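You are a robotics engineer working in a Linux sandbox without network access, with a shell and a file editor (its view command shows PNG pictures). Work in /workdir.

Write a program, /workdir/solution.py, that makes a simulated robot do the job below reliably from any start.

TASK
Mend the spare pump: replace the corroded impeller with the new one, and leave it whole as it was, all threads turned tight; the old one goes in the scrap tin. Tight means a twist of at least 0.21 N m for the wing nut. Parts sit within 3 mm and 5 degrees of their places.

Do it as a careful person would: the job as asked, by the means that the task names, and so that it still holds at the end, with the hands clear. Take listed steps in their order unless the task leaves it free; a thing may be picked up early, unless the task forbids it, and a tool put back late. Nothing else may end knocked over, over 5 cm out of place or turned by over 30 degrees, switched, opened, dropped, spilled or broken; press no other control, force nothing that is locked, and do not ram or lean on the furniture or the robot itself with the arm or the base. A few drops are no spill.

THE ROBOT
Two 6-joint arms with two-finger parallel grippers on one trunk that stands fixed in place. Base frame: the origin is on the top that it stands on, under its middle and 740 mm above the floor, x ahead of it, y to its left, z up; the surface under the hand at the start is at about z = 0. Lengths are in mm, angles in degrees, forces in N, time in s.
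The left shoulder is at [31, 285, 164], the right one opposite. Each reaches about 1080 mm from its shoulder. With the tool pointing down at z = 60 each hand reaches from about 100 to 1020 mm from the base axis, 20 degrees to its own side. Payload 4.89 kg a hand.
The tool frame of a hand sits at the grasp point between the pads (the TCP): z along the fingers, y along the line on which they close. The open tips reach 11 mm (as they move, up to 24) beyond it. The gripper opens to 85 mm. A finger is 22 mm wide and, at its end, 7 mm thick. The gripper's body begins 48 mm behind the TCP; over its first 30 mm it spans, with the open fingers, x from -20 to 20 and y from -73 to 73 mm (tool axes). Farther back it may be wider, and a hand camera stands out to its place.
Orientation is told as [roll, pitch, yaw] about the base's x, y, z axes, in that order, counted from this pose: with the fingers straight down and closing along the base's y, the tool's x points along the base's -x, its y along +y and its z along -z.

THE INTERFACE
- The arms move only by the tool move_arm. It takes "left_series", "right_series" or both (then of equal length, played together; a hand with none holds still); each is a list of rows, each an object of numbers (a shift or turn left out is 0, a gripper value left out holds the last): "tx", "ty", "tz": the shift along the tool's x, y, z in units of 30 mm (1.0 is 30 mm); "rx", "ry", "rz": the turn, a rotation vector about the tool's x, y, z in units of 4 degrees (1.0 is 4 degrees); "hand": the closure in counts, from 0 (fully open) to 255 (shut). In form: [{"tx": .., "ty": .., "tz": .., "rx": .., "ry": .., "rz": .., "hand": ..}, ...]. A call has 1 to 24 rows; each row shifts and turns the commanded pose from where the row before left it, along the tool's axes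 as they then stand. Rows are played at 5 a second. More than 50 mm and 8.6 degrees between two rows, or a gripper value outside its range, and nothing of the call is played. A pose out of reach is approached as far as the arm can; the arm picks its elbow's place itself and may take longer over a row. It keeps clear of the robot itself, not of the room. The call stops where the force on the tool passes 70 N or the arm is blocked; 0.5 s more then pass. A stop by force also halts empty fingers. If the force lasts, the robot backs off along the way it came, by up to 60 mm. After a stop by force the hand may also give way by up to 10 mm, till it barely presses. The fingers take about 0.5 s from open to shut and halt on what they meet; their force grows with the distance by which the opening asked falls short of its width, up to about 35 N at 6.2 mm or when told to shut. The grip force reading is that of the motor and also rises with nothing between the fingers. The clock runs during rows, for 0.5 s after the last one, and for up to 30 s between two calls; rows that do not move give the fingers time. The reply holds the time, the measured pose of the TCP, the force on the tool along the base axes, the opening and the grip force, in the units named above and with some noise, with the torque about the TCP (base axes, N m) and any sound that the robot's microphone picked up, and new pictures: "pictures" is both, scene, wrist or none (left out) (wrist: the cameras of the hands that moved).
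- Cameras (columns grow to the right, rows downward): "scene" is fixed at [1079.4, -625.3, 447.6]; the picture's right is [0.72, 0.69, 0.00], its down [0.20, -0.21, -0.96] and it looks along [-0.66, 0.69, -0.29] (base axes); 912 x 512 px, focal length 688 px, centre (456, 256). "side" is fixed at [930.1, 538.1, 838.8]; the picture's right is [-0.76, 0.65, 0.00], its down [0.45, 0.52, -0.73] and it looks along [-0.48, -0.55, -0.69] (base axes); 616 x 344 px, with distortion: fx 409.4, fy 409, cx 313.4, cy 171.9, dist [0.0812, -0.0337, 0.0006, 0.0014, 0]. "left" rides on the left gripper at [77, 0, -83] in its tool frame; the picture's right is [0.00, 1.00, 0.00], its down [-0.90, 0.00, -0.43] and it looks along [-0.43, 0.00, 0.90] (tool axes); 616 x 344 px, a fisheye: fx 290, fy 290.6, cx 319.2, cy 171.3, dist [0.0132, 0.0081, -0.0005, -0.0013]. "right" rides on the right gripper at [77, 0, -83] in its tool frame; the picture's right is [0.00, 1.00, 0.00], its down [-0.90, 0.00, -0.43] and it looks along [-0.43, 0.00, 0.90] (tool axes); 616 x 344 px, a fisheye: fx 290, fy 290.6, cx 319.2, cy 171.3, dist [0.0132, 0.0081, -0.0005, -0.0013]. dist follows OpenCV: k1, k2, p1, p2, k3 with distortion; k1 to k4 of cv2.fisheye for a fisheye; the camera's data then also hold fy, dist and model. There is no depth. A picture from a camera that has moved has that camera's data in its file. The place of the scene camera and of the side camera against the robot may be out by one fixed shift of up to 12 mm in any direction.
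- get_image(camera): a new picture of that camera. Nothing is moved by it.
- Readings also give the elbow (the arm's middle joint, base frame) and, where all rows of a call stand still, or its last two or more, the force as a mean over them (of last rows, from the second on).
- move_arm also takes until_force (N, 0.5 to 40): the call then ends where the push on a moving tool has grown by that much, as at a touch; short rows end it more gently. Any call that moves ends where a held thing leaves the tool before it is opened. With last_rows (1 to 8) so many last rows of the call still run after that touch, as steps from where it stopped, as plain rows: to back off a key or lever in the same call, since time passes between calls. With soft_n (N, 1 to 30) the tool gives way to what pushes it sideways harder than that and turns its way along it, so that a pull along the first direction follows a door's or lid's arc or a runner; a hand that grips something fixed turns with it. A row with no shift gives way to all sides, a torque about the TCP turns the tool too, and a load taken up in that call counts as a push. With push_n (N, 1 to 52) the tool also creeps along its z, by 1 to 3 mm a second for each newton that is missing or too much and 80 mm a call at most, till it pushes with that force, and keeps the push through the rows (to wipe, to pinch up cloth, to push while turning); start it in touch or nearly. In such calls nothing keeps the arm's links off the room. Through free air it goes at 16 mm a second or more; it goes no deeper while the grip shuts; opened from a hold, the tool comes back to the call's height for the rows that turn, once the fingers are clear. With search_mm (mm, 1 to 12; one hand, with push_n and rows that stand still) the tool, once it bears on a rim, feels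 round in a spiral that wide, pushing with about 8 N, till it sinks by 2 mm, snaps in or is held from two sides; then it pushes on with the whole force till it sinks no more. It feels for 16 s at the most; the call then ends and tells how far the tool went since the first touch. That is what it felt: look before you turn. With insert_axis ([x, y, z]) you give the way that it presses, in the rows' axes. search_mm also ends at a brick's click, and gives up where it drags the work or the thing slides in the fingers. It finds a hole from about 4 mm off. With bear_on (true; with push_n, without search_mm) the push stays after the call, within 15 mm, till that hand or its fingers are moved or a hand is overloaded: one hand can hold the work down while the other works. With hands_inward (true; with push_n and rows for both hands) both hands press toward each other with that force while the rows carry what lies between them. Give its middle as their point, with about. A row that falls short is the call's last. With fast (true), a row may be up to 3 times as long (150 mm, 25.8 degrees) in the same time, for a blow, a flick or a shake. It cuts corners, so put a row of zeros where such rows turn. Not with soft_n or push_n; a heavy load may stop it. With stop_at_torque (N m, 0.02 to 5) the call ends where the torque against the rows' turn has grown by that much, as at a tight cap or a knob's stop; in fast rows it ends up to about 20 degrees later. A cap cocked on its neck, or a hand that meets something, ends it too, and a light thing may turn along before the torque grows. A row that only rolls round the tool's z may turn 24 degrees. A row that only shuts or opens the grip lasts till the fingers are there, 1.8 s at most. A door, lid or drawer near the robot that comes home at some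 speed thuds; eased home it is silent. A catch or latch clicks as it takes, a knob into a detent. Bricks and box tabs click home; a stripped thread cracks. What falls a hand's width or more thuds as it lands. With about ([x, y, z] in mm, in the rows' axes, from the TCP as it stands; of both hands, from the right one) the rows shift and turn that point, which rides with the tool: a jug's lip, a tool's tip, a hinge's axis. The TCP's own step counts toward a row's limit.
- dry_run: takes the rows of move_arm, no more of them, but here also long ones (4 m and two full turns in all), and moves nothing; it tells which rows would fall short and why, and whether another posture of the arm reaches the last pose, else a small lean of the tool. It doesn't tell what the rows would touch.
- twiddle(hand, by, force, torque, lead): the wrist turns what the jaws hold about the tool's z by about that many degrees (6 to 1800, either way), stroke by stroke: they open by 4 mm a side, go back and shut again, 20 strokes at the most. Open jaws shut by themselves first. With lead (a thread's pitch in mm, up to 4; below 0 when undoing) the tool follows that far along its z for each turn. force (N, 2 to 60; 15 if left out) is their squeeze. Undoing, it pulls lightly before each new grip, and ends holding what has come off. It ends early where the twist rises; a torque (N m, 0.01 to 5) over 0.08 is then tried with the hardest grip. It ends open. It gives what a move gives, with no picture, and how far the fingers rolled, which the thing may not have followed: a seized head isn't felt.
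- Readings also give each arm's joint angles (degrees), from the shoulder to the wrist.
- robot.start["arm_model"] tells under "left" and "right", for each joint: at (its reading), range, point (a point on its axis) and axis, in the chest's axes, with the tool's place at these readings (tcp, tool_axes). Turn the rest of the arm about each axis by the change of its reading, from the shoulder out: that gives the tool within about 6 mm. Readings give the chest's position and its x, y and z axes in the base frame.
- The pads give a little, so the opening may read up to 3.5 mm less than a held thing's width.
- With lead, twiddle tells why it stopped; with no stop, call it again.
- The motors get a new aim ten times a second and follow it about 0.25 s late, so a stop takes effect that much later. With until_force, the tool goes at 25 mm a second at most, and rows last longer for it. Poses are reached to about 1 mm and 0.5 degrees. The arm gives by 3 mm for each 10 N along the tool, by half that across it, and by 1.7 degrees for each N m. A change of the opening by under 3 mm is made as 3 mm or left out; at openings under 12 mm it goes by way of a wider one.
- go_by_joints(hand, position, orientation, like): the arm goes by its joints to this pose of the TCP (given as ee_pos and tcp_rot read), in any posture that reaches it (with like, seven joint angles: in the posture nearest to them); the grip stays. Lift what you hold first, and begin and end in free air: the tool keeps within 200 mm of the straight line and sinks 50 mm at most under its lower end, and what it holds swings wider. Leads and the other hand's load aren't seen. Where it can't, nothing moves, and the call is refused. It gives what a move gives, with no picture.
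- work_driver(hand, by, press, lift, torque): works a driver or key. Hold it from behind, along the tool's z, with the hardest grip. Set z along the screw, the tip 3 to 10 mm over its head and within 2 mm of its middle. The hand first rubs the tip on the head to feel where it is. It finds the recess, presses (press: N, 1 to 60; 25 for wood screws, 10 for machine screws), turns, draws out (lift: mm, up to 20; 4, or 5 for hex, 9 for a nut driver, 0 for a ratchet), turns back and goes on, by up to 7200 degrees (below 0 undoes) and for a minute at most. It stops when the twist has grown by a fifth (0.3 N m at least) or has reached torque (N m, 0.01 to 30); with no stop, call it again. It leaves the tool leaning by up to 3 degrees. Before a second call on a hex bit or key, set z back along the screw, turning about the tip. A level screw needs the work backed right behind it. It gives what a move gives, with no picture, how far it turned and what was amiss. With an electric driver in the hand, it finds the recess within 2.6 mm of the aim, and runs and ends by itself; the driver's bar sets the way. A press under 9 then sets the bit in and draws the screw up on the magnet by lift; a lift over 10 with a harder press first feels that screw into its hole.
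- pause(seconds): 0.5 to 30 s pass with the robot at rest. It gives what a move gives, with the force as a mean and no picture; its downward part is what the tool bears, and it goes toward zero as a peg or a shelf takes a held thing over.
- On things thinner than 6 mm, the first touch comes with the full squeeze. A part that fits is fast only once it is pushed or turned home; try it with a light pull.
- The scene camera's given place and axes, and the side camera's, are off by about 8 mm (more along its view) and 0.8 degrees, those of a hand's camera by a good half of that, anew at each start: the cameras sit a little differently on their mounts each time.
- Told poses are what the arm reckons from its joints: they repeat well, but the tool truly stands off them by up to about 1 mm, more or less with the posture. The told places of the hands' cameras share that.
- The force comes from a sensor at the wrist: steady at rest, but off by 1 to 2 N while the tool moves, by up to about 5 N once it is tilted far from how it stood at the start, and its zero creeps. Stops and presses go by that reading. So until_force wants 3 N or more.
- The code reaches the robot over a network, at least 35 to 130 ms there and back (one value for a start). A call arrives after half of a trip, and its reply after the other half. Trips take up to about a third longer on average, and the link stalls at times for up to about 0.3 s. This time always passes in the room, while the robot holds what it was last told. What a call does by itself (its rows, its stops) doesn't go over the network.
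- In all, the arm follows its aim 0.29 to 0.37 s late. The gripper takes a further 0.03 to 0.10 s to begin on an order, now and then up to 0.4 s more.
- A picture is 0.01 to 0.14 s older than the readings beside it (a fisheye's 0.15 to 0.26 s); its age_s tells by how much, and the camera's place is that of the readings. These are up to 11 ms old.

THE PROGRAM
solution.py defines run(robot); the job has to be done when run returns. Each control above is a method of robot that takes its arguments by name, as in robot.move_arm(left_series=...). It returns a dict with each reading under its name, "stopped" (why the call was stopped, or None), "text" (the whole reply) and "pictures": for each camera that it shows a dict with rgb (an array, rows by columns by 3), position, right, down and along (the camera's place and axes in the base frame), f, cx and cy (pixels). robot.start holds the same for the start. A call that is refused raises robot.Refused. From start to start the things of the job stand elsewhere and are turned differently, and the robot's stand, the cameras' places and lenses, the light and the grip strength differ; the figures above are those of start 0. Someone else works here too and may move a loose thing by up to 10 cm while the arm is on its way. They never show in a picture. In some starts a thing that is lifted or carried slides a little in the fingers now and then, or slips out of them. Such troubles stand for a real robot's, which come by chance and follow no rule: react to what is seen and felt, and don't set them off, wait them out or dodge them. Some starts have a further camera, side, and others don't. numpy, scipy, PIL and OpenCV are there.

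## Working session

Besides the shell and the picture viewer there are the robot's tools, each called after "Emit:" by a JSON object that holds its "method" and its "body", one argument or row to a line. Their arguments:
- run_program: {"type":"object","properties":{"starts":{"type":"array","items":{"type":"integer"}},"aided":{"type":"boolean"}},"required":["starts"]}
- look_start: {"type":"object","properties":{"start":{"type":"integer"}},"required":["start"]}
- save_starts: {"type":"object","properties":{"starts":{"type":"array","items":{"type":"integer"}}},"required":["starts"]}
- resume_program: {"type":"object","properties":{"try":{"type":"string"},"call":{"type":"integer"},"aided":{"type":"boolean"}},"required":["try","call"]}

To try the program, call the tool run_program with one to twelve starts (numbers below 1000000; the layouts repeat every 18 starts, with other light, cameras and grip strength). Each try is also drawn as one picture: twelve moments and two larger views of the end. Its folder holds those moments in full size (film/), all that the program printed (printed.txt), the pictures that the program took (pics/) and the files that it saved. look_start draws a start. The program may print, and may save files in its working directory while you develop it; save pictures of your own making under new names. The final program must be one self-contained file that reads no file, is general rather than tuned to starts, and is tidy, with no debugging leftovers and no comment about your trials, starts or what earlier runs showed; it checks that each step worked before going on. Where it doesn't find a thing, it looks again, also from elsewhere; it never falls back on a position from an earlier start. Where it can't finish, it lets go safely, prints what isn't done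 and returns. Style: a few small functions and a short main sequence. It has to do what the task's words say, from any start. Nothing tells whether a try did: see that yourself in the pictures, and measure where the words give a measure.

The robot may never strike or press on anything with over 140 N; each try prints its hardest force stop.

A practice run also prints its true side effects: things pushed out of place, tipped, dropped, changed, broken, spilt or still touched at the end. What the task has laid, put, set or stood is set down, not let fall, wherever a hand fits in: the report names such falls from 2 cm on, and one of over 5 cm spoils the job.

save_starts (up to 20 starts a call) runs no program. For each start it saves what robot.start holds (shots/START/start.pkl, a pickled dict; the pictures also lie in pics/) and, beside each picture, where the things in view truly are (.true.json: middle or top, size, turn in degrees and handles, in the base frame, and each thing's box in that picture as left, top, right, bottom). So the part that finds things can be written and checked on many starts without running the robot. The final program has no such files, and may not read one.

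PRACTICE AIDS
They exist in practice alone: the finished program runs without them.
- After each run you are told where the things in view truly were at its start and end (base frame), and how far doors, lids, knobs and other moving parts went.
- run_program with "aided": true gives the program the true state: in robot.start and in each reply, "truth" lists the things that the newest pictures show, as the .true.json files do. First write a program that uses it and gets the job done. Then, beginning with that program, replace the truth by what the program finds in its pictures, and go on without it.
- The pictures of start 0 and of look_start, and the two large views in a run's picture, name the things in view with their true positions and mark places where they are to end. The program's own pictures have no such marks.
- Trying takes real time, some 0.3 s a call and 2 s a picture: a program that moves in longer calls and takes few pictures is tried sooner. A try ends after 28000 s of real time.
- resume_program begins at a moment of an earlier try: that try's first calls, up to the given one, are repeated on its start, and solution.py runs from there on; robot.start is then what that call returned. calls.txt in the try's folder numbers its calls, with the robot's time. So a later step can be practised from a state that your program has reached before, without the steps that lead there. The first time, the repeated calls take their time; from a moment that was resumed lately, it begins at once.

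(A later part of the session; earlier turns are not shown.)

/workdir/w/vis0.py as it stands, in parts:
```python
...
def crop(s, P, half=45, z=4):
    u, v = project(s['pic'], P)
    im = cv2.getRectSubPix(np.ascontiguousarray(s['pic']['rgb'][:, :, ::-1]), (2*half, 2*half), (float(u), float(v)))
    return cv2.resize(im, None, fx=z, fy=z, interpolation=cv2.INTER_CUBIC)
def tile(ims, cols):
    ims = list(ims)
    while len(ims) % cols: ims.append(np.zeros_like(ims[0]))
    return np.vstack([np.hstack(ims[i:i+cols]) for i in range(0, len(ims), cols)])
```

```bash
cd /workdir; cat w/aided.py; cat w/vis0.py; cat w/sheet.py
```

```text
SHOTS = []
def heading(H, p):
    s = 1 if H.name == 'left' else -1
    d = np.array(p[:2]) - [60, 420 * s]
    return np.degrees(np.arctan2(d[1], d[0]) + s * np.arcsin(133.3 / np.hypot(*d)))
def shot(H, tag, cam=None):
    r = H.look(cam)
    pic = r['pictures'][cam or H.name]
    SHOTS.append(dict(tag=tag, cam=cam or H.name, pic=pic, pos=H.pos, rot=H.read('tcp_rot'), width=H.width, truth=r['truth']))
    for t in r['truth']:
        if t['name'] != 'wing nut': KNOWN[t['name']] = t
    return r['truth']
KNOWN = {}
def near(T, name, p):
    c = [t for t in T if t['name'] == name]
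    return min(c, key=lambda t: np.linalg.norm(np.array(t['centre'][:len(p)]) - p)) if c else None
def inhand(H, name, tag):
    t = near(shot(H, tag + ' held ' + name), name, H.pos)
    if t is None:
        print('HELD', tag, name, 'not seen', H.width); raise RuntimeError('lost')
    rel = H.axes.T @ (np.array(t['centre']) - H.pos)
    print(f"HELD {tag} {name} rel {rel.round(1)} yaw {wrap(t['yaw'] - H.yaw):.0f} tilt {t['tilt']} w {H.width} t {H.state['last']['time_s']}")
    if np.linalg.norm(rel) > 40:
        print('   LOST', t); shot(H, 'lost', 'scene'); raise RuntimeError('lost')
    return t
def travel(H, p, yaw=None, hand=None):
    H.go([*H.aim[:2], max(H.aim[2], 230)])
    r = H.go([p[0], p[1], 230], yaw, hand=hand)
    if r['stopped'] or np.linalg.norm(H.pos - H.aim) > 2:
        print('TRAVEL', r['stopped'], H.pos, H.aim, r['text'][-300:]); H.sync(); H.go([p[0], p[1], 230], yaw)
def park(H, h=None):
    h = H.h0 if h is None else h
    s = 1 if H.name == 'left' else -1
    u = np.array([np.cos(np.radians(h)), np.sin(np.radians(h))])
    p = np.array([60, 420 * s]) + 340 * u + 133.3 * s * np.array([u[1], -u[0]])
    H.go([*H.aim[:2], max(H.aim[2], 380)]); r = H.go([*p, 560], h)
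    print('PARK', H.pos, H.aim, r['stopped'], H.read('joint angles'))
def pickyaw(H, p, a, period=180):
    h = heading(H, p); return h + wrap(a - h, period)
def lay(H, name, p, z, op):
    travel(H, p); H.go([*p, z + 15]); inhand(H, name, 'lay')
    H.go([*p, z - 8], until_force=3, step=5); H.grip(counts(op)); H.by(28)
    t = near(shot(H, 'laid ' + name), name, H.pos); print('LAID', name, np.round(p), t['centre'], t['tilt'])
def fetch(H, name, p, z, op, a=None):
    y = heading(H, p) if a is None else pickyaw(H, p, a)
    travel(H, p, y, hand=0); H.go([*p, z + 70]); T = shot(H, 'far ' + name)
    t = near(T, name, p); print('FETCH', name, np.round(p), t['centre'], t['yaw'], t['tilt'])
    p = t['centre'][:2]
    H.go([*p, z + 28]); t = near(shot(H, 'near ' + name), name, p)
    if np.linalg.norm(np.array(p) - t['centre'][:2]) > 2: print('MOVED', t['centre'])
    p = t['centre'][:2]
    H.go([*p, z + 28], hand=counts(op)); H.go([*p, z]); H.grip(255); inhand(H, name, 'gripped'); H.by(15); inhand(H, name, 'lifted')
def unscrew(H, t):
    p = t['centre'][:2]; h = heading(H, p)
    a = h + np.clip(-90 + wrap(t['yaw'] - h + 90, 180), -171, -9)
    travel(H, p, a, hand=counts(46)); H.go([*p, 154.5])
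    fw = [{'hand': 255}] + [{'rz': -22.5 / 4}] * 8 + [{'tz': -4 / 30}]
    bk = [{'tz': 3.375 / 30}, {'hand': counts(46)}] + [{'rz': 22.5 / 4}] * 8
    for k in range(18):
        r = H.play((bk if k else []) + fw)
        print('   stroke', k, H.pos, H.force, H.width, r['stopped'] or '') if (k in (0, 11) or H.force[2] > -6 or r['stopped']) else None
        if H.force[2] > -4: break
    H.sync(); H.by(20); inhand(H, 'wing nut', 'off')
    H.go(yaw=pickyaw(H, p, H.aim_yaw))
    return H.aim_yaw
def screw(H, p):
    h = heading(H, p); a = h + np.clip(90 + wrap(H.aim_yaw - h - 90, 180), 9, 171)
    travel(H, p, a); H.go([*p, 180]); inhand(H, 'wing nut', 'insert')
    H.go([*p, 150], until_force=4, step=5); print('   touch', H.pos); z = H.pos[2]
    for k in range(18):
        r = H.go(yaw=a - 180, stop_at_torque=0.25, turn=15)
        if r['stopped']:
            for q in range(12):
                tq = H.read('ft_torque')[2]; print('   tq', k, H.yaw, tq, H.width)
                if tq > 0.45 or H.aim_yaw < h - 168: break
                H.go(yaw=H.aim_yaw - 5)
            if tq > 0.45: break
        z = max(z - 0.625, 154.5)
        H.grip(counts(46)); H.go(yaw=a); H.go([*p, z], hand=255); H.grip(255)
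    H.grip(counts(46)); H.by(28); print('SCREWED', near(shot(H, 'screwed'), 'wing nut', H.pos))
def job(robot, L, R):
    for t in robot.start['truth']: KNOWN[t['name']] = t
    L.h0, R.h0 = heading(L, L.pos), heading(R, R.pos)
    park(R); shot(R, 'survey')
    park(L); shot(L, 'survey')
    L.go(yaw=L.h0 - 110); shot(L, 'survey')
    L.go(yaw=L.h0 + 130); shot(L, 'survey')
    L.go([*L.aim[:2], 400], L.h0)
    shot(L, 'survey', 'scene')
    m = KNOWN['pump cover']; c = np.array(m['centre'][:2]); h = heading(L, c)
    print('BOARD', KNOWN.get('pump board'))
    for da, z, off in ((120, 290, 0), (40, 200, 20), (-40, 250, 0), (-130, 200, 20)):
        y = h + da
        L.go([*(c + off * np.array([np.cos(np.radians(y)), np.sin(np.radians(y))])), z], y); T = shot(L, 'pump')
    m = KNOWN['pump cover']; print('PUMP', c, m['centre']); c = np.array(m['centre'][:2])
    nuts = [t for t in T if t['name'] == 'wing nut']
    b = KNOWN.get('pump board') or {'centre': [195, 212], 'yaw': 137}; imp = np.array(KNOWN['new impeller']['centre'][:2])
    Rb = Rot.from_euler('z', b['yaw'], degrees=True).as_matrix()[:2, :2]
    grid = np.array([[x, y] for x in range(-100, 101, 10) for y in range(-110, 111, 10)]) @ Rb.T + b['centre'][:2]
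    grid = grid[np.linalg.norm(grid - [60, 420], axis=1) > 300]; grid = grid[np.linalg.norm(grid, axis=1) > 250]
    taken = [(imp, 45), (c, 130)]; spots = []
    for r in (70, 25, 25, 20):
        gap = np.min([np.linalg.norm(grid - q, axis=1) - rq - r for q, rq in taken], axis=0)
        s = grid[np.argmax(np.minimum(gap, 30) - 0.02 * np.linalg.norm(grid - c, axis=1))]
        spots.append(s); taken.append((s, r))
    yaws = []
    for t, s in zip(nuts, spots[1:3]):
        unscrew(L, t); lay(L, 'wing nut', s, 35.5, 46); yaws.append(L.aim_yaw)
    cy = pickyaw(L, c, m['yaw'] + 90)
    travel(L, c, cy, hand=counts(60)); L.go([*c, 190]); shot(L, 'bare cover'); L.go([*c, 159]); L.grip(255); inhand(L, 'pump cover', 'gripped'); L.by(25); inhand(L, 'pump cover', 'lifted')
    lay(L, 'pump cover', spots[0], 46, 60)
    travel(L, c, cy, hand=counts(35)); L.go([*c, 186]); shot(L, 'open'); L.go([*c, 157]); L.grip(255); inhand(L, 'shaft retainer', 'gripped'); L.by(20, step=5); inhand(L, 'shaft retainer', 'lifted')
    lay(L, 'shaft retainer', spots[3], 34, 35)
    park(L)
    h = heading(R, c); R.go([*c, 400], h)
    for da, z, off in ((-90, 260, 0), (0, 180, 20), (90, 180, 20)):
        y = h + da
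        R.go([*(c + off * np.array([np.cos(np.radians(y)), np.sin(np.radians(y))])), z], y); shot(R, 'pump2')
    R.go([*c, 180], h, hand=counts(42)); R.go([*c, 143]); R.grip(255); inhand(R, 'corroded impeller', 'gripped'); R.by(40, step=10); inhand(R, 'corroded impeller', 'lifted')
    tin = KNOWN['scrap tin']['centre'][:2]; travel(R, tin); shot(R, 'tin'); print('TIN', tin, KNOWN['scrap tin']['centre'])
    lay(R, 'corroded impeller', KNOWN['scrap tin']['centre'][:2], 35, 45)
    park(R)
    L.go([*imp, 400]); fetch(L, 'new impeller', imp, 40, 45)
    travel(L, c, heading(L, c)); L.go([*c, 185]); inhand(L, 'new impeller', 'insert')
    L.go([*c, 135], until_force=5, step=5); print('   touch', L.pos); L.grip(counts(40)); L.by(35); show(shot(L, 'fitted impeller'), only='new')
    fetch(L, 'shaft retainer', spots[3], 34, 35)
    travel(L, c, heading(L, c)); L.go([*c, 180]); inhand(L, 'shaft retainer', 'insert')
    L.go([*c, 150], until_force=4, step=5); print('   touch', L.pos)
    for k in range(8):
        r = L.by(-2); print('   push', L.pos, L.force, [l for l in r['text'].split('\n') if 'heard' in l])
        if L.force[2] > 22 or (L.pos[2] < 158.5 and L.force[2] > 12): break
    L.go([*c, L.pos[2]]); L.grip(counts(35)); L.by(28); show(shot(L, 'fitted retainer'), only='retainer')
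    fetch(L, 'pump cover', spots[0], 46, 60, cy)
    t = KNOWN['pump cover']
    travel(L, c, pickyaw(L, c, L.aim_yaw + m['yaw'] - t['yaw'], 360)); L.go([*c, 190]); inhand(L, 'pump cover', 'insert')
    L.go([*c, 150], until_force=6, step=5); print('   touch', L.pos); L.grip(counts(60)); L.by(35); show(shot(L, 'fitted cover'), only='cover')
    for t, s, y in zip(nuts, spots[1:3], yaws):
        fetch(L, 'wing nut', s, 35.5, 46, y)
        cc = c + (np.array(t['centre'][:2]) - c) / np.linalg.norm(np.array(t['centre'][:2]) - c) * 60
        screw(L, cc)
    travel(L, c); shot(L, 'end'); park(L)
def run(robot):
    L, R = setup(robot); L.quiet = R.quiet = True
    try: job(robot, L, R)
    except RuntimeError as e: print('FAIL', e)
    finally: pickle.dump(SHOTS, open('shots.pkl', 'wb'))
    print('\n' * 3000, end='')
import numpy as np, cv2, pickle
def project(pic, P):
    R = np.array([pic['right'], pic['down'], pic['along']], float)
    q = (np.asarray(P, float) - pic['position']) @ R.T
    r = np.hypot(q[..., 0], q[..., 1]) + 1e-9
    if pic.get('model') == 'fisheye':
        t = np.arctan2(r, q[..., 2]); k = pic['dist']
        s = t * (1 + k[0]*t**2 + k[1]*t**4 + k[2]*t**6 + k[3]*t**8) / r
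    else: s = 1 / q[..., 2]
    return np.stack([pic['f'] * q[..., 0] * s + pic['cx'], pic.get('fy', pic['f']) * q[..., 1] * s + pic['cy']], -1)
def crop(s, P, half=45, z=4):
    u, v = project(s['pic'], P)
    im = cv2.getRectSubPix(np.ascontiguousarray(s['pic']['rgb'][:, :, ::-1]), (2*half, 2*half), (float(u), float(v)))
    return cv2.resize(im, None, fx=z, fy=z, interpolation=cv2.INTER_CUBIC)
def tile(ims, cols):
    ims = list(ims)
    while len(ims) % cols: ims.append(np.zeros_like(ims[0]))
    return np.vstack([np.hstack(ims[i:i+cols]) for i in range(0, len(ims), cols)])
import sys, cv2, numpy as np
out, cols, scale, *fs = sys.argv[1:]
cols=int(cols); scale=float(scale)
ims=[cv2.imread(f) for f in fs]
h,w=ims[0].shape[:2]
ims=[cv2.resize(i,(int(w*scale),int(h*scale)),interpolation=cv2.INTER_CUBIC if scale>1 else cv2.INTER_AREA) for i in ims]
for i,f in zip(ims,fs): cv2.putText(i,f.split('/')[-1][:-4],(4,14),0,0.5,(0,255,255),1)
while len(ims)%cols: ims.append(np.zeros_like(ims[0]))
cv2.imwrite(out,np.vstack([np.hstack(ims[i:i+cols]) for i in range(0,len(ims),cols)]))
```

View /workdir/start0/pics/000_scene.png

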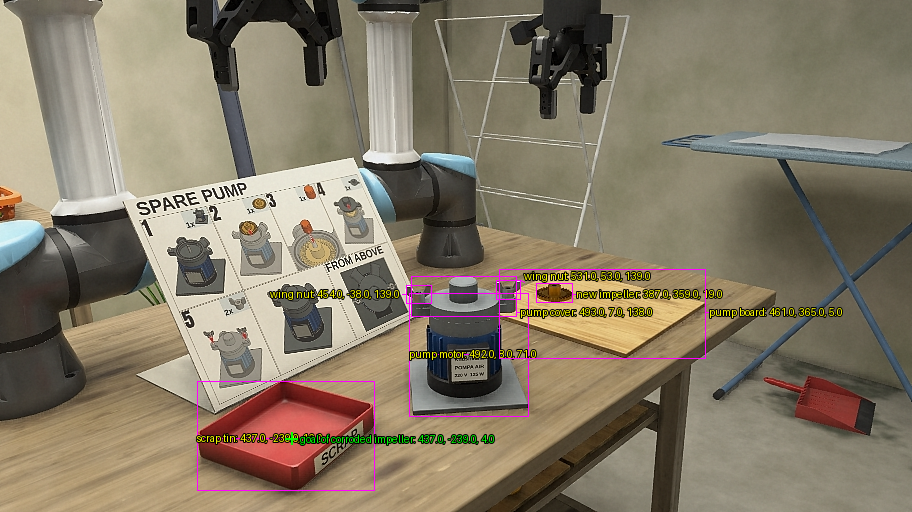

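```bash
cd /workdir; python3 -c "
import pickle,cv2,numpy as np
import sys; sys.path.insert(0,'w')
from vis0 import *
for run in ['015_start12']:
    S=pickle.load(open(f'runs/{run}/shots.pkl','rb'))
    for i,s in enumerate(S): print(i,s['tag'],s['cam'],np.round(s['pos']),s['rot'],s['width'])
    ims=[]
    for i,s in enumerate(S[:16]):
        im=cv2.resize(np.ascontiguousarray(s['pic']['rgb'][:,:,::-1]),(616,344))
        cv2.putText(im,f\"{i} {s['tag']}\",(4,14),0,0.5,(0,255,255),1); ims.append(im)
    cv2.imwrite('w/s.png',tile(ims[:12],3))
"
```

```text
0 survey right [ 414. -329.  560.] [0.3, -0.2, -6.8] 85.3
1 survey left [322. 166. 560.] [-0.2, -0.1, -22.7] 85.3
2 survey left [322. 166. 560.] [-0.1, -0.1, -132.6] 85.3
3 survey left [322. 166. 560.] [-0.1, -0.2, 107.7] 85.3
4 survey scene [323. 166. 400.] [0.2, 0.1, -22.8] 85.3
5 pump left [525. -95. 290.] [0.2, 0.0, 83.2] 85.3
6 pump left [546. -94. 200.] [0.1, 0.0, 3.2] 85.3
7 pump left [526. -96. 250.] [0.2, -0.2, -77.0] 85.3
8 pump left [ 507. -100.  199.] [-0.1, 0.0, -166.9] 85.3
9 off held wing nut left [535. -36. 185.] [0.1, -0.2, 80.9] 16.7
10 lay held wing nut left [458.  84.  50.] [0.1, -0.2, -99.1] 16.7
11 laid wing nut left [458.  84.  64.] [0.1, -0.2, -99.1] 45.6
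12 off held wing nut left [ 516. -153.  186.] [0.1, 0.2, 80.9] 16.7
13 lay held wing nut left [464. 166.  51.] [0.2, -0.1, -99.3] 16.7
14 laid wing nut left [464. 166.  65.] [0.3, -0.1, -99.3] 45.6
15 bare cover left [526. -96. 189.] [0.0, 0.1, -9.1] 59.5
16 gripped held pump cover left [526. -96. 159.] [-0.1, 0.0, -9.1] 38.1
17 lifted held pump cover left [526. -96. 183.] [-0.1, 0.1, -9.1] 38.1
18 lay held pump cover left [583. 127.  60.] [0.0, 0.0, -9.1] 38.1
19 laid pump cover left [583. 127.  74.] [0.0, 0.0, -9.1] 60.5
20 open left [526. -96. 186.] [-0.1, 0.0, -9.1] 35.7
21 gripped held shaft retainer left [527. -96. 157.] [0.1, 0.0, -9.1] 16.7
22 lifted held shaft retainer left [527. -96. 176.] [-0.1, 0.0, -9.1] 16.7
23 lay held shaft retainer left [513. 226.  48.] [0.0, 0.0, -9.1] 16.7
24 laid shaft retainer left [514. 226.  61.] [0.0, -0.1, -9.1] 34.7
25 pump2 right [526. -93. 261.] [-0.1, 0.2, -68.4] 85.3
26 pump2 right [545. -86. 181.] [0.2, 0.1, 21.4] 85.3
27 pump2 right [518. -74. 180.] [-0.1, -0.3, 111.4] 85.3
28 gripped held corroded impeller right [526. -94. 144.] [0.1, -0.3, 21.5] 22.4
29 lifted held corroded impeller right [525. -93. 183.] [0.3, -0.2, 21.5] 22.4
30 tin right [ 484. -324.  229.] [0.3, -0.3, 21.5] 22.4
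31 lay held corroded impeller right [ 485. -326.   50.] [0.3, -0.2, 21.5] 22.4
32 laid corroded impeller right [ 485. -325.   64.] [0.2, -0.3, 21.5] 44.9
33 far new impeller left [493. 320. 110.] [0.1, 0.1, 4.4] 84.7
34 near new impeller left [494. 320.  68.] [0.1, 0.0, 4.4] 84.7
35 gripped held new impeller left [493. 320.  40.] [0.2, 0.0, 4.4] 23.1
36 lifted held new impeller left [493. 320.  55.] [0.1, 0.0, 4.4] 23.1
37 insert held new impeller left [526. -96. 185.] [0.1, 0.1, -36.7] 23.1
38 fitted impeller left [526. -96. 178.] [0.1, -0.1, -36.7] 40.5
39 far shaft retainer left [512. 226. 105.] [0.0, 0.1, -7.6] 85.3
40 near shaft retainer left [513. 227.  63.] [0.0, 0.1, -7.6] 85.3
41 gripped held shaft retainer left [513. 227.  35.] [0.0, 0.1, -7.6] 17.3
42 lifted held shaft retainer left [512. 227.  50.] [0.0, 0.0, -7.6] 17.3
43 insert held shaft retainer left [526. -95. 180.] [0.2, -0.1, -36.7] 17.3
44 fitted retainer left [525. -95. 186.] [0.2, 0.1, -36.7] 34.7
45 far pump cover left [582. 128. 116.] [0.2, 0.1, -9.0] 85.3
46 near pump cover left [583. 126.  75.] [0.2, 0.1, -9.0] 85.3
47 gripped held pump cover left [582. 126.  46.] [0.2, 0.1, -9.0] 38.1
48 lifted held pump cover left [583. 126.  61.] [0.2, 0.1, -9.0] 38.1
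49 insert held pump cover left [526. -96. 189.] [0.2, 0.0, -9.0] 38.1
50 fitted cover left [525. -96. 195.] [0.2, 0.0, -9.0] 60.5
51 far wing nut left [458.  83. 106.] [0.0, 0.0, -98.8] 85.3
52 near wing nut left [459.  85.  64.] [0.0, 0.0, -98.8] 85.3
53 gripped held wing nut left [458.  85.  36.] [0.0, 0.0, -98.8] 16.7
54 lifted held wing nut left [459.  86.  52.] [0.1, 0.0, -98.8] 16.7
55 insert held wing nut left [535. -37. 180.] [0.1, 0.0, 81.2] 16.7
56 screwed left [535. -36. 182.] [0.0, -0.3, 28.1] 45.9
57 far wing nut left [464. 166. 106.] [0.1, 0.1, -98.9] 85.3
58 near wing nut left [465. 165.  64.] [0.1, 0.1, -98.9] 85.3
59 gripped held wing nut left [466. 164.  36.] [0.2, 0.1, -98.9] 16.7
60 lifted held wing nut left [465. 165.  51.] [0.2, 0.1, -98.9] 16.7
61 insert held wing nut left [ 517. -155.  179.] [-0.2, -0.1, 81.1] 16.7
62 screwed left [ 516. -154.  183.] [0.2, -0.1, 22.7] 46.2
63 end left [526. -94. 230.] [0.2, -0.1, 22.6] 45.9
```

View /workdir/w/s.png

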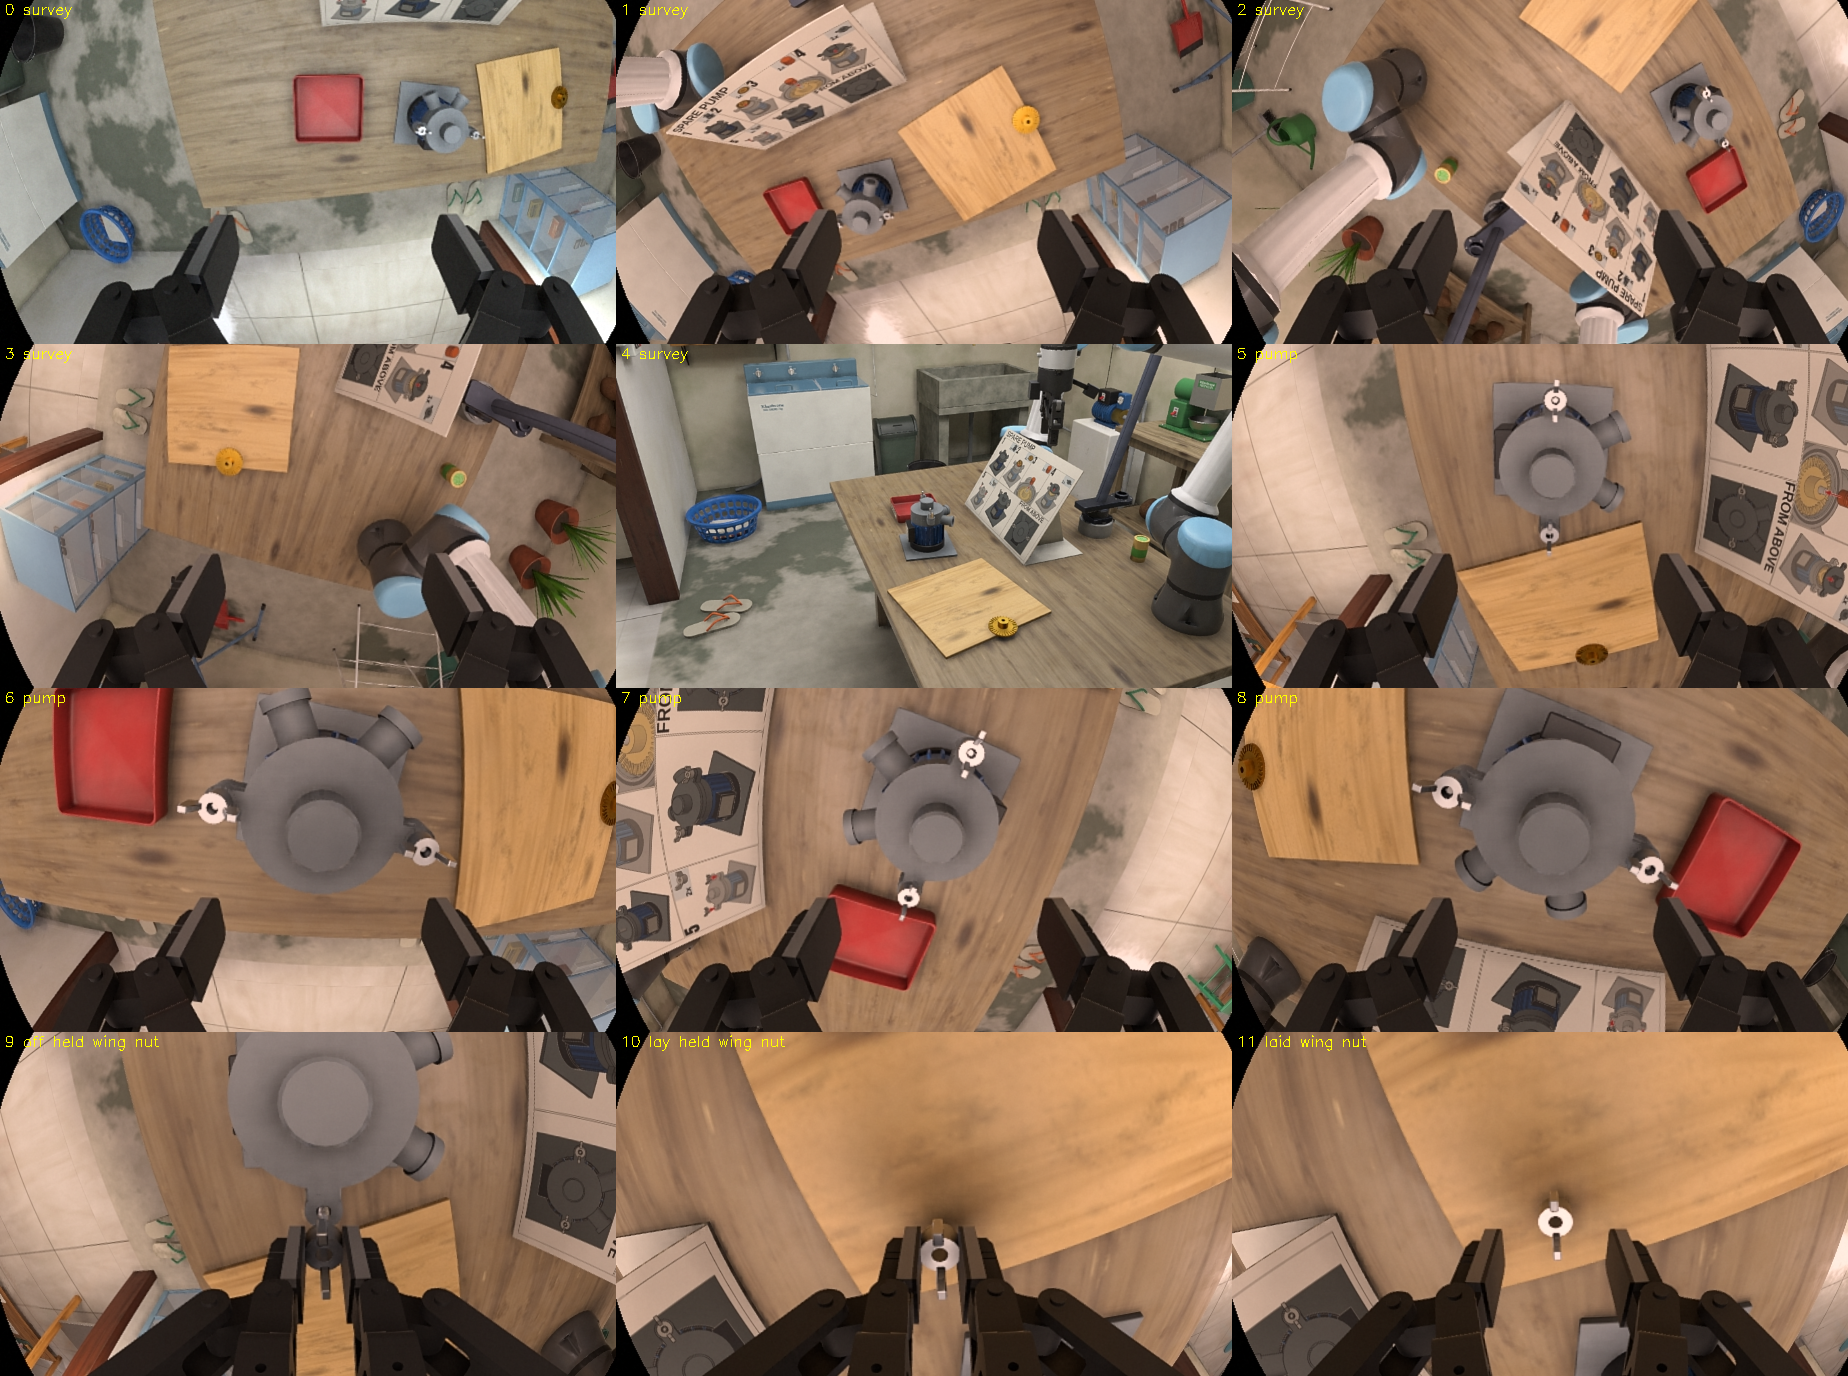

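```bash
cd /workdir; cat > w/sh.py <<'E'
import pickle,cv2,numpy as np,sys
sys.path.insert(0,'/workdir/w')
from vis0 import *
run=sys.argv[1]; idx=[int(a) for a in sys.argv[2].split(',')]
cols=int(sys.argv[3]) if len(sys.argv)>3 else 3
S=pickle.load(open(f'/workdir/runs/{run}/shots.pkl','rb'))
ims=[]
for i in idx:
    s=S[i]
    im=cv2.resize(np.ascontiguousarray(s['pic']['rgb'][:,:,::-1]),(616,344))
    cv2.putText(im,f"{i} {s['tag']}",(4,14),0,0.5,(0,255,255),1); ims.append(im)
cv2.imwrite('/workdir/w/s.png',tile(ims,cols))
E
python3 w/sh.py 015_start12 15,17,19,20,22,24,25,26,29,33,34,37,38,39,43
```

```text
(no output)
```

View /workdir/w/s.png

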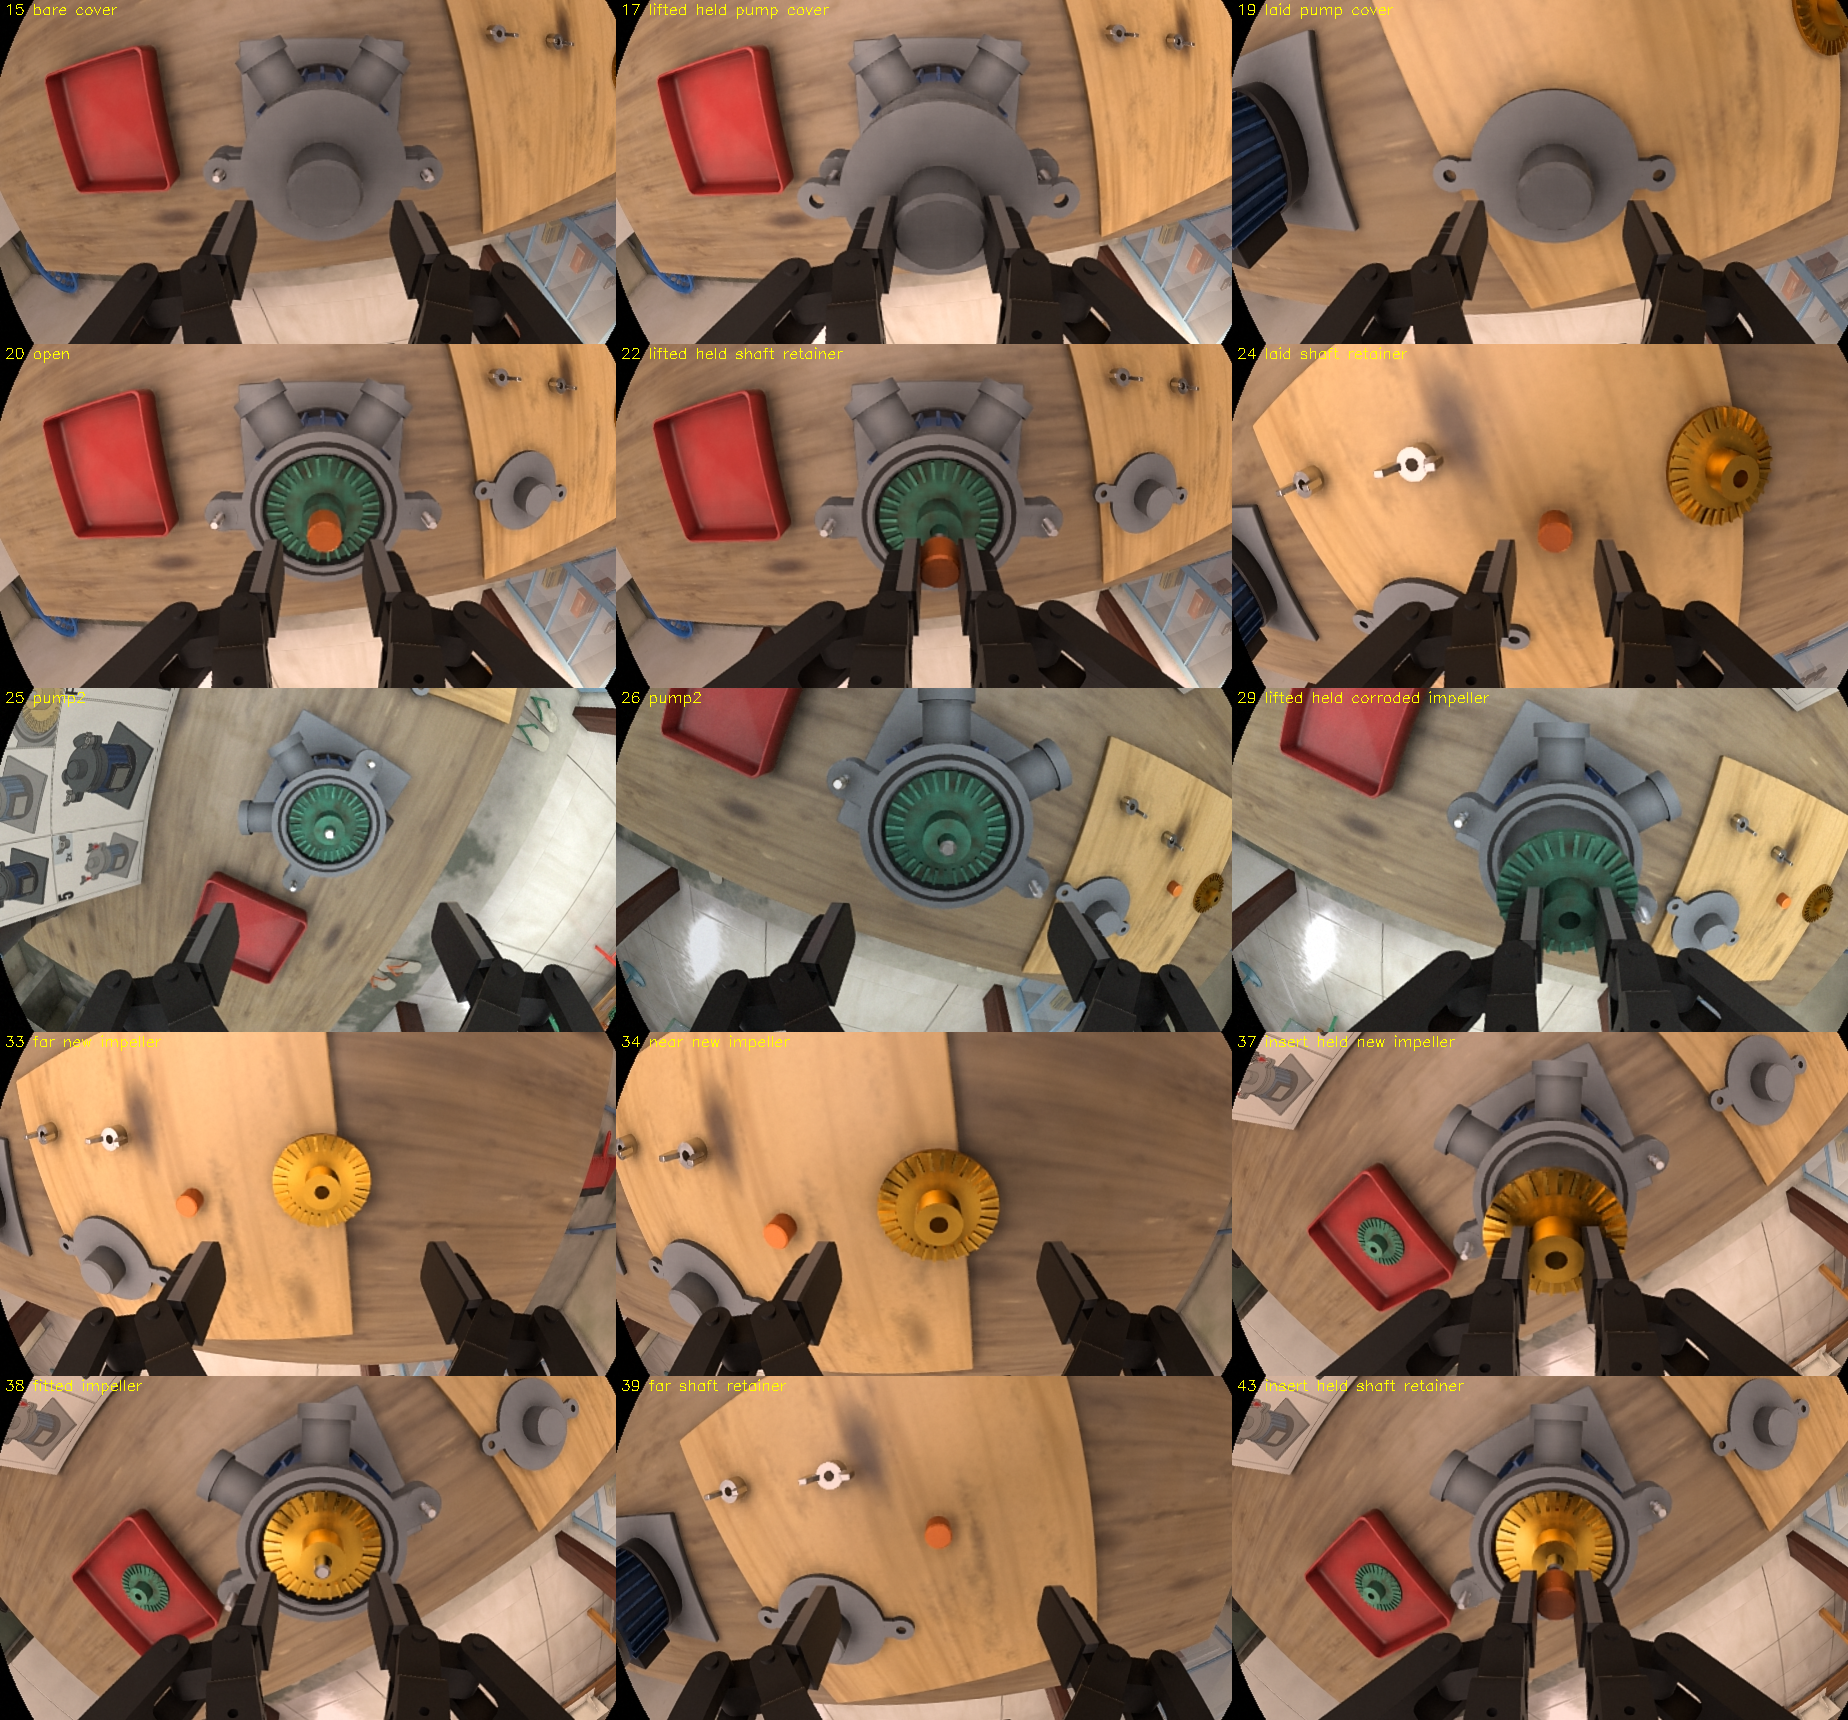

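```bash
cd /workdir; cat > w/c.py <<'E'
import pickle,cv2,numpy as np,sys,glob,json
sys.path.insert(0,'/workdir/w')
from vis0 import *
sizes={}
for f in sorted(glob.glob('shots/*/pics/*.true.json')):
    T=json.load(open(f)); T=T if isinstance(T,list) else T.get('things',T)
    for t in T: sizes.setdefault(t['name'],set()).add(tuple(t['size']))
for k,v in sizes.items(): print(k,v)
for f in sorted(glob.glob('runs/*/shots.pkl')):
    S=pickle.load(open(f,'rb')); last={}
    for i,s in enumerate(S):
        for t in s['truth']:
            if t['name'] in ('new impeller','scrap tin','pump board','pump motor'):
                c=np.array(t['centre'])
                if t['name'] in last and np.linalg.norm(c-last[t['name']])>4 and not ('held' in s['tag'] and t['name']=='new impeller'): print(f,i,s['tag'],t['name'],last[t['name']],c)
                last[t['name']]=c
S=pickle.load(open('runs/015_start12/shots.pkl','rb'))
def T(s,name,k=0):
    c=[t for t in s['truth'] if t['name']==name]; c.sort(key=lambda t:np.linalg.norm(np.array(t['centre'])-s['pos'])); return c[k]['centre']
ims=[crop(S[i],T(S[i],n,k),45,5) for i,n,k in [(6,'wing nut',0),(6,'wing nut',1),(9,'wing nut',0),(11,'wing nut',0),(14,'wing nut',1),(24,'wing nut',0),(24,'wing nut',1),(52,'wing nut',0),(53,'wing nut',0),(55,'wing nut',0),(56,'wing nut',0),(57,'wing nut',0)]]
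cv2.imwrite('w/s.png',tile(ims,4))
E
python3 w/c.py
```

```text
pump motor {(150.0, 151.0, 142.0)}
new impeller {(66.0, 66.0, 20.0)}
pump cover {(141.0, 94.0, 32.0)}
wing nut {(33.0, 17.0, 22.0)}
spare scrap {(144.0, 144.0)}
pump board {(280.0, 300.0, 9.0)}
scrap tin {(150.0, 150.0, 32.0)}
spare pump leaflet {(420.0, 193.0, 265.0)}
runs/013_start17/shots.pkl 38 fitted impeller new impeller [424.  36. 163.] [425.  36. 122.]
runs/015_start11/shots.pkl 38 fitted impeller new impeller [456.  33. 164.] [456.  33. 122.]
runs/015_start12/shots.pkl 38 fitted impeller new impeller [526. -95. 164.] [526. -94. 122.]
runs/015_start15/shots.pkl 38 fitted impeller new impeller [587. -39. 162.] [585. -40. 122.]
runs/015_start3/shots.pkl 38 fitted impeller new impeller [484. -63. 164.] [484. -63. 122.]
```

View /workdir/w/s.png

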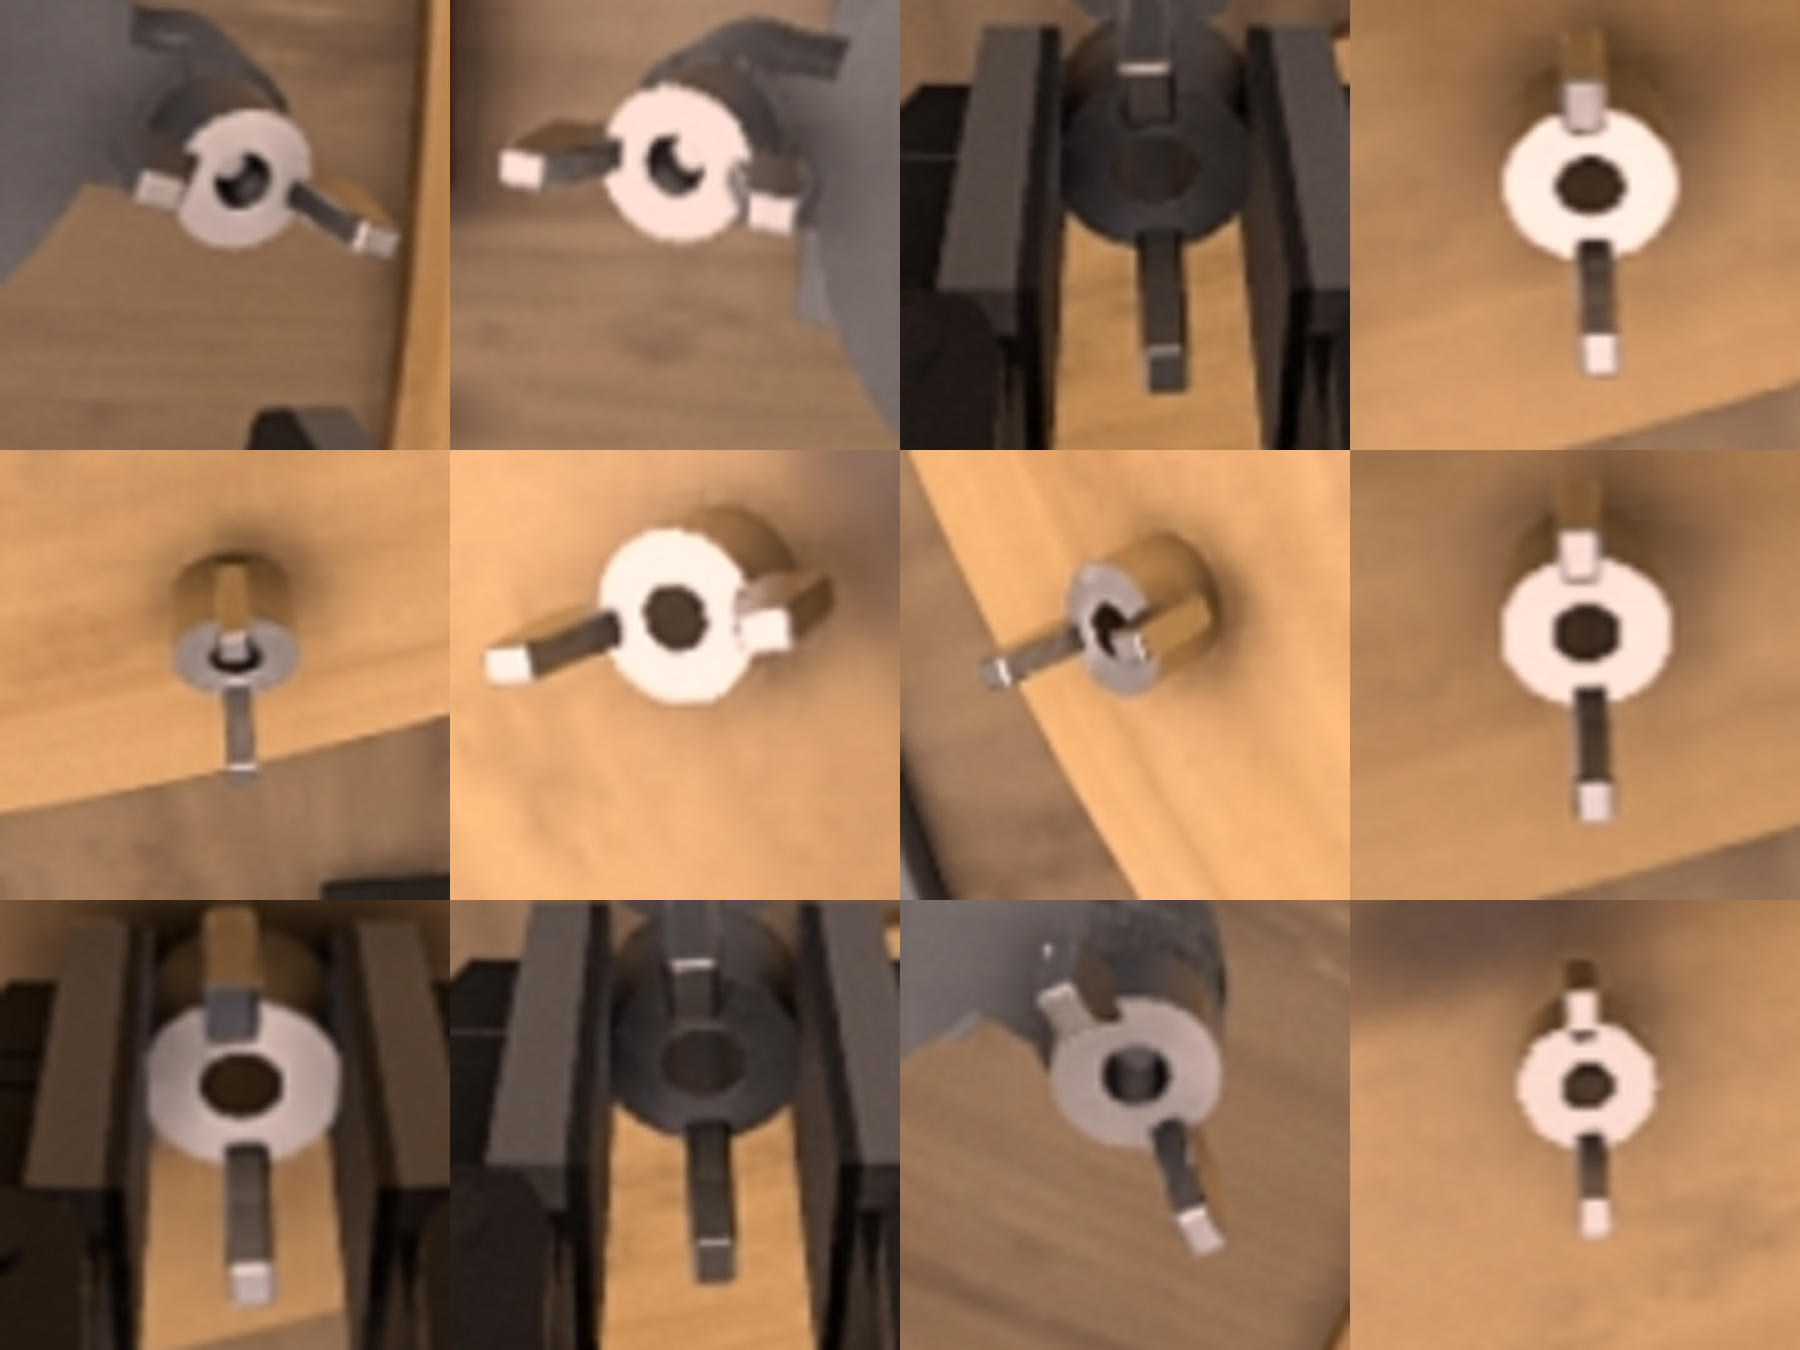

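```bash
cd /workdir; cat > w/c.py <<'E'
import pickle,cv2,numpy as np,sys,glob,json
sys.path.insert(0,'/workdir/w')
from vis0 import *
S=pickle.load(open('runs/015_start12/shots.pkl','rb'))
def T(s,name,k=0):
    c=[t for t in s['truth'] if t['name']==name]; c.sort(key=lambda t:np.linalg.norm(np.array(t['centre'])-s['pos'])); return c[k]['centre']
ims=[cv2.resize(crop(S[i],T(S[i],n),h,6),(600,600),interpolation=cv2.INTER_AREA) for i,n,h in [(24,'new impeller',75),(37,'new impeller',90),(29,'corroded impeller',90),(20,'shaft retainer',100),(22,'shaft retainer',50),(40,'shaft retainer',40),(34,'pump cover',70),(46,'pump cover',130),(47,'pump cover',150)]]
cv2.imwrite('w/s.png',tile(ims,3))
E
python3 w/c.py
```

```text
(no output)
```

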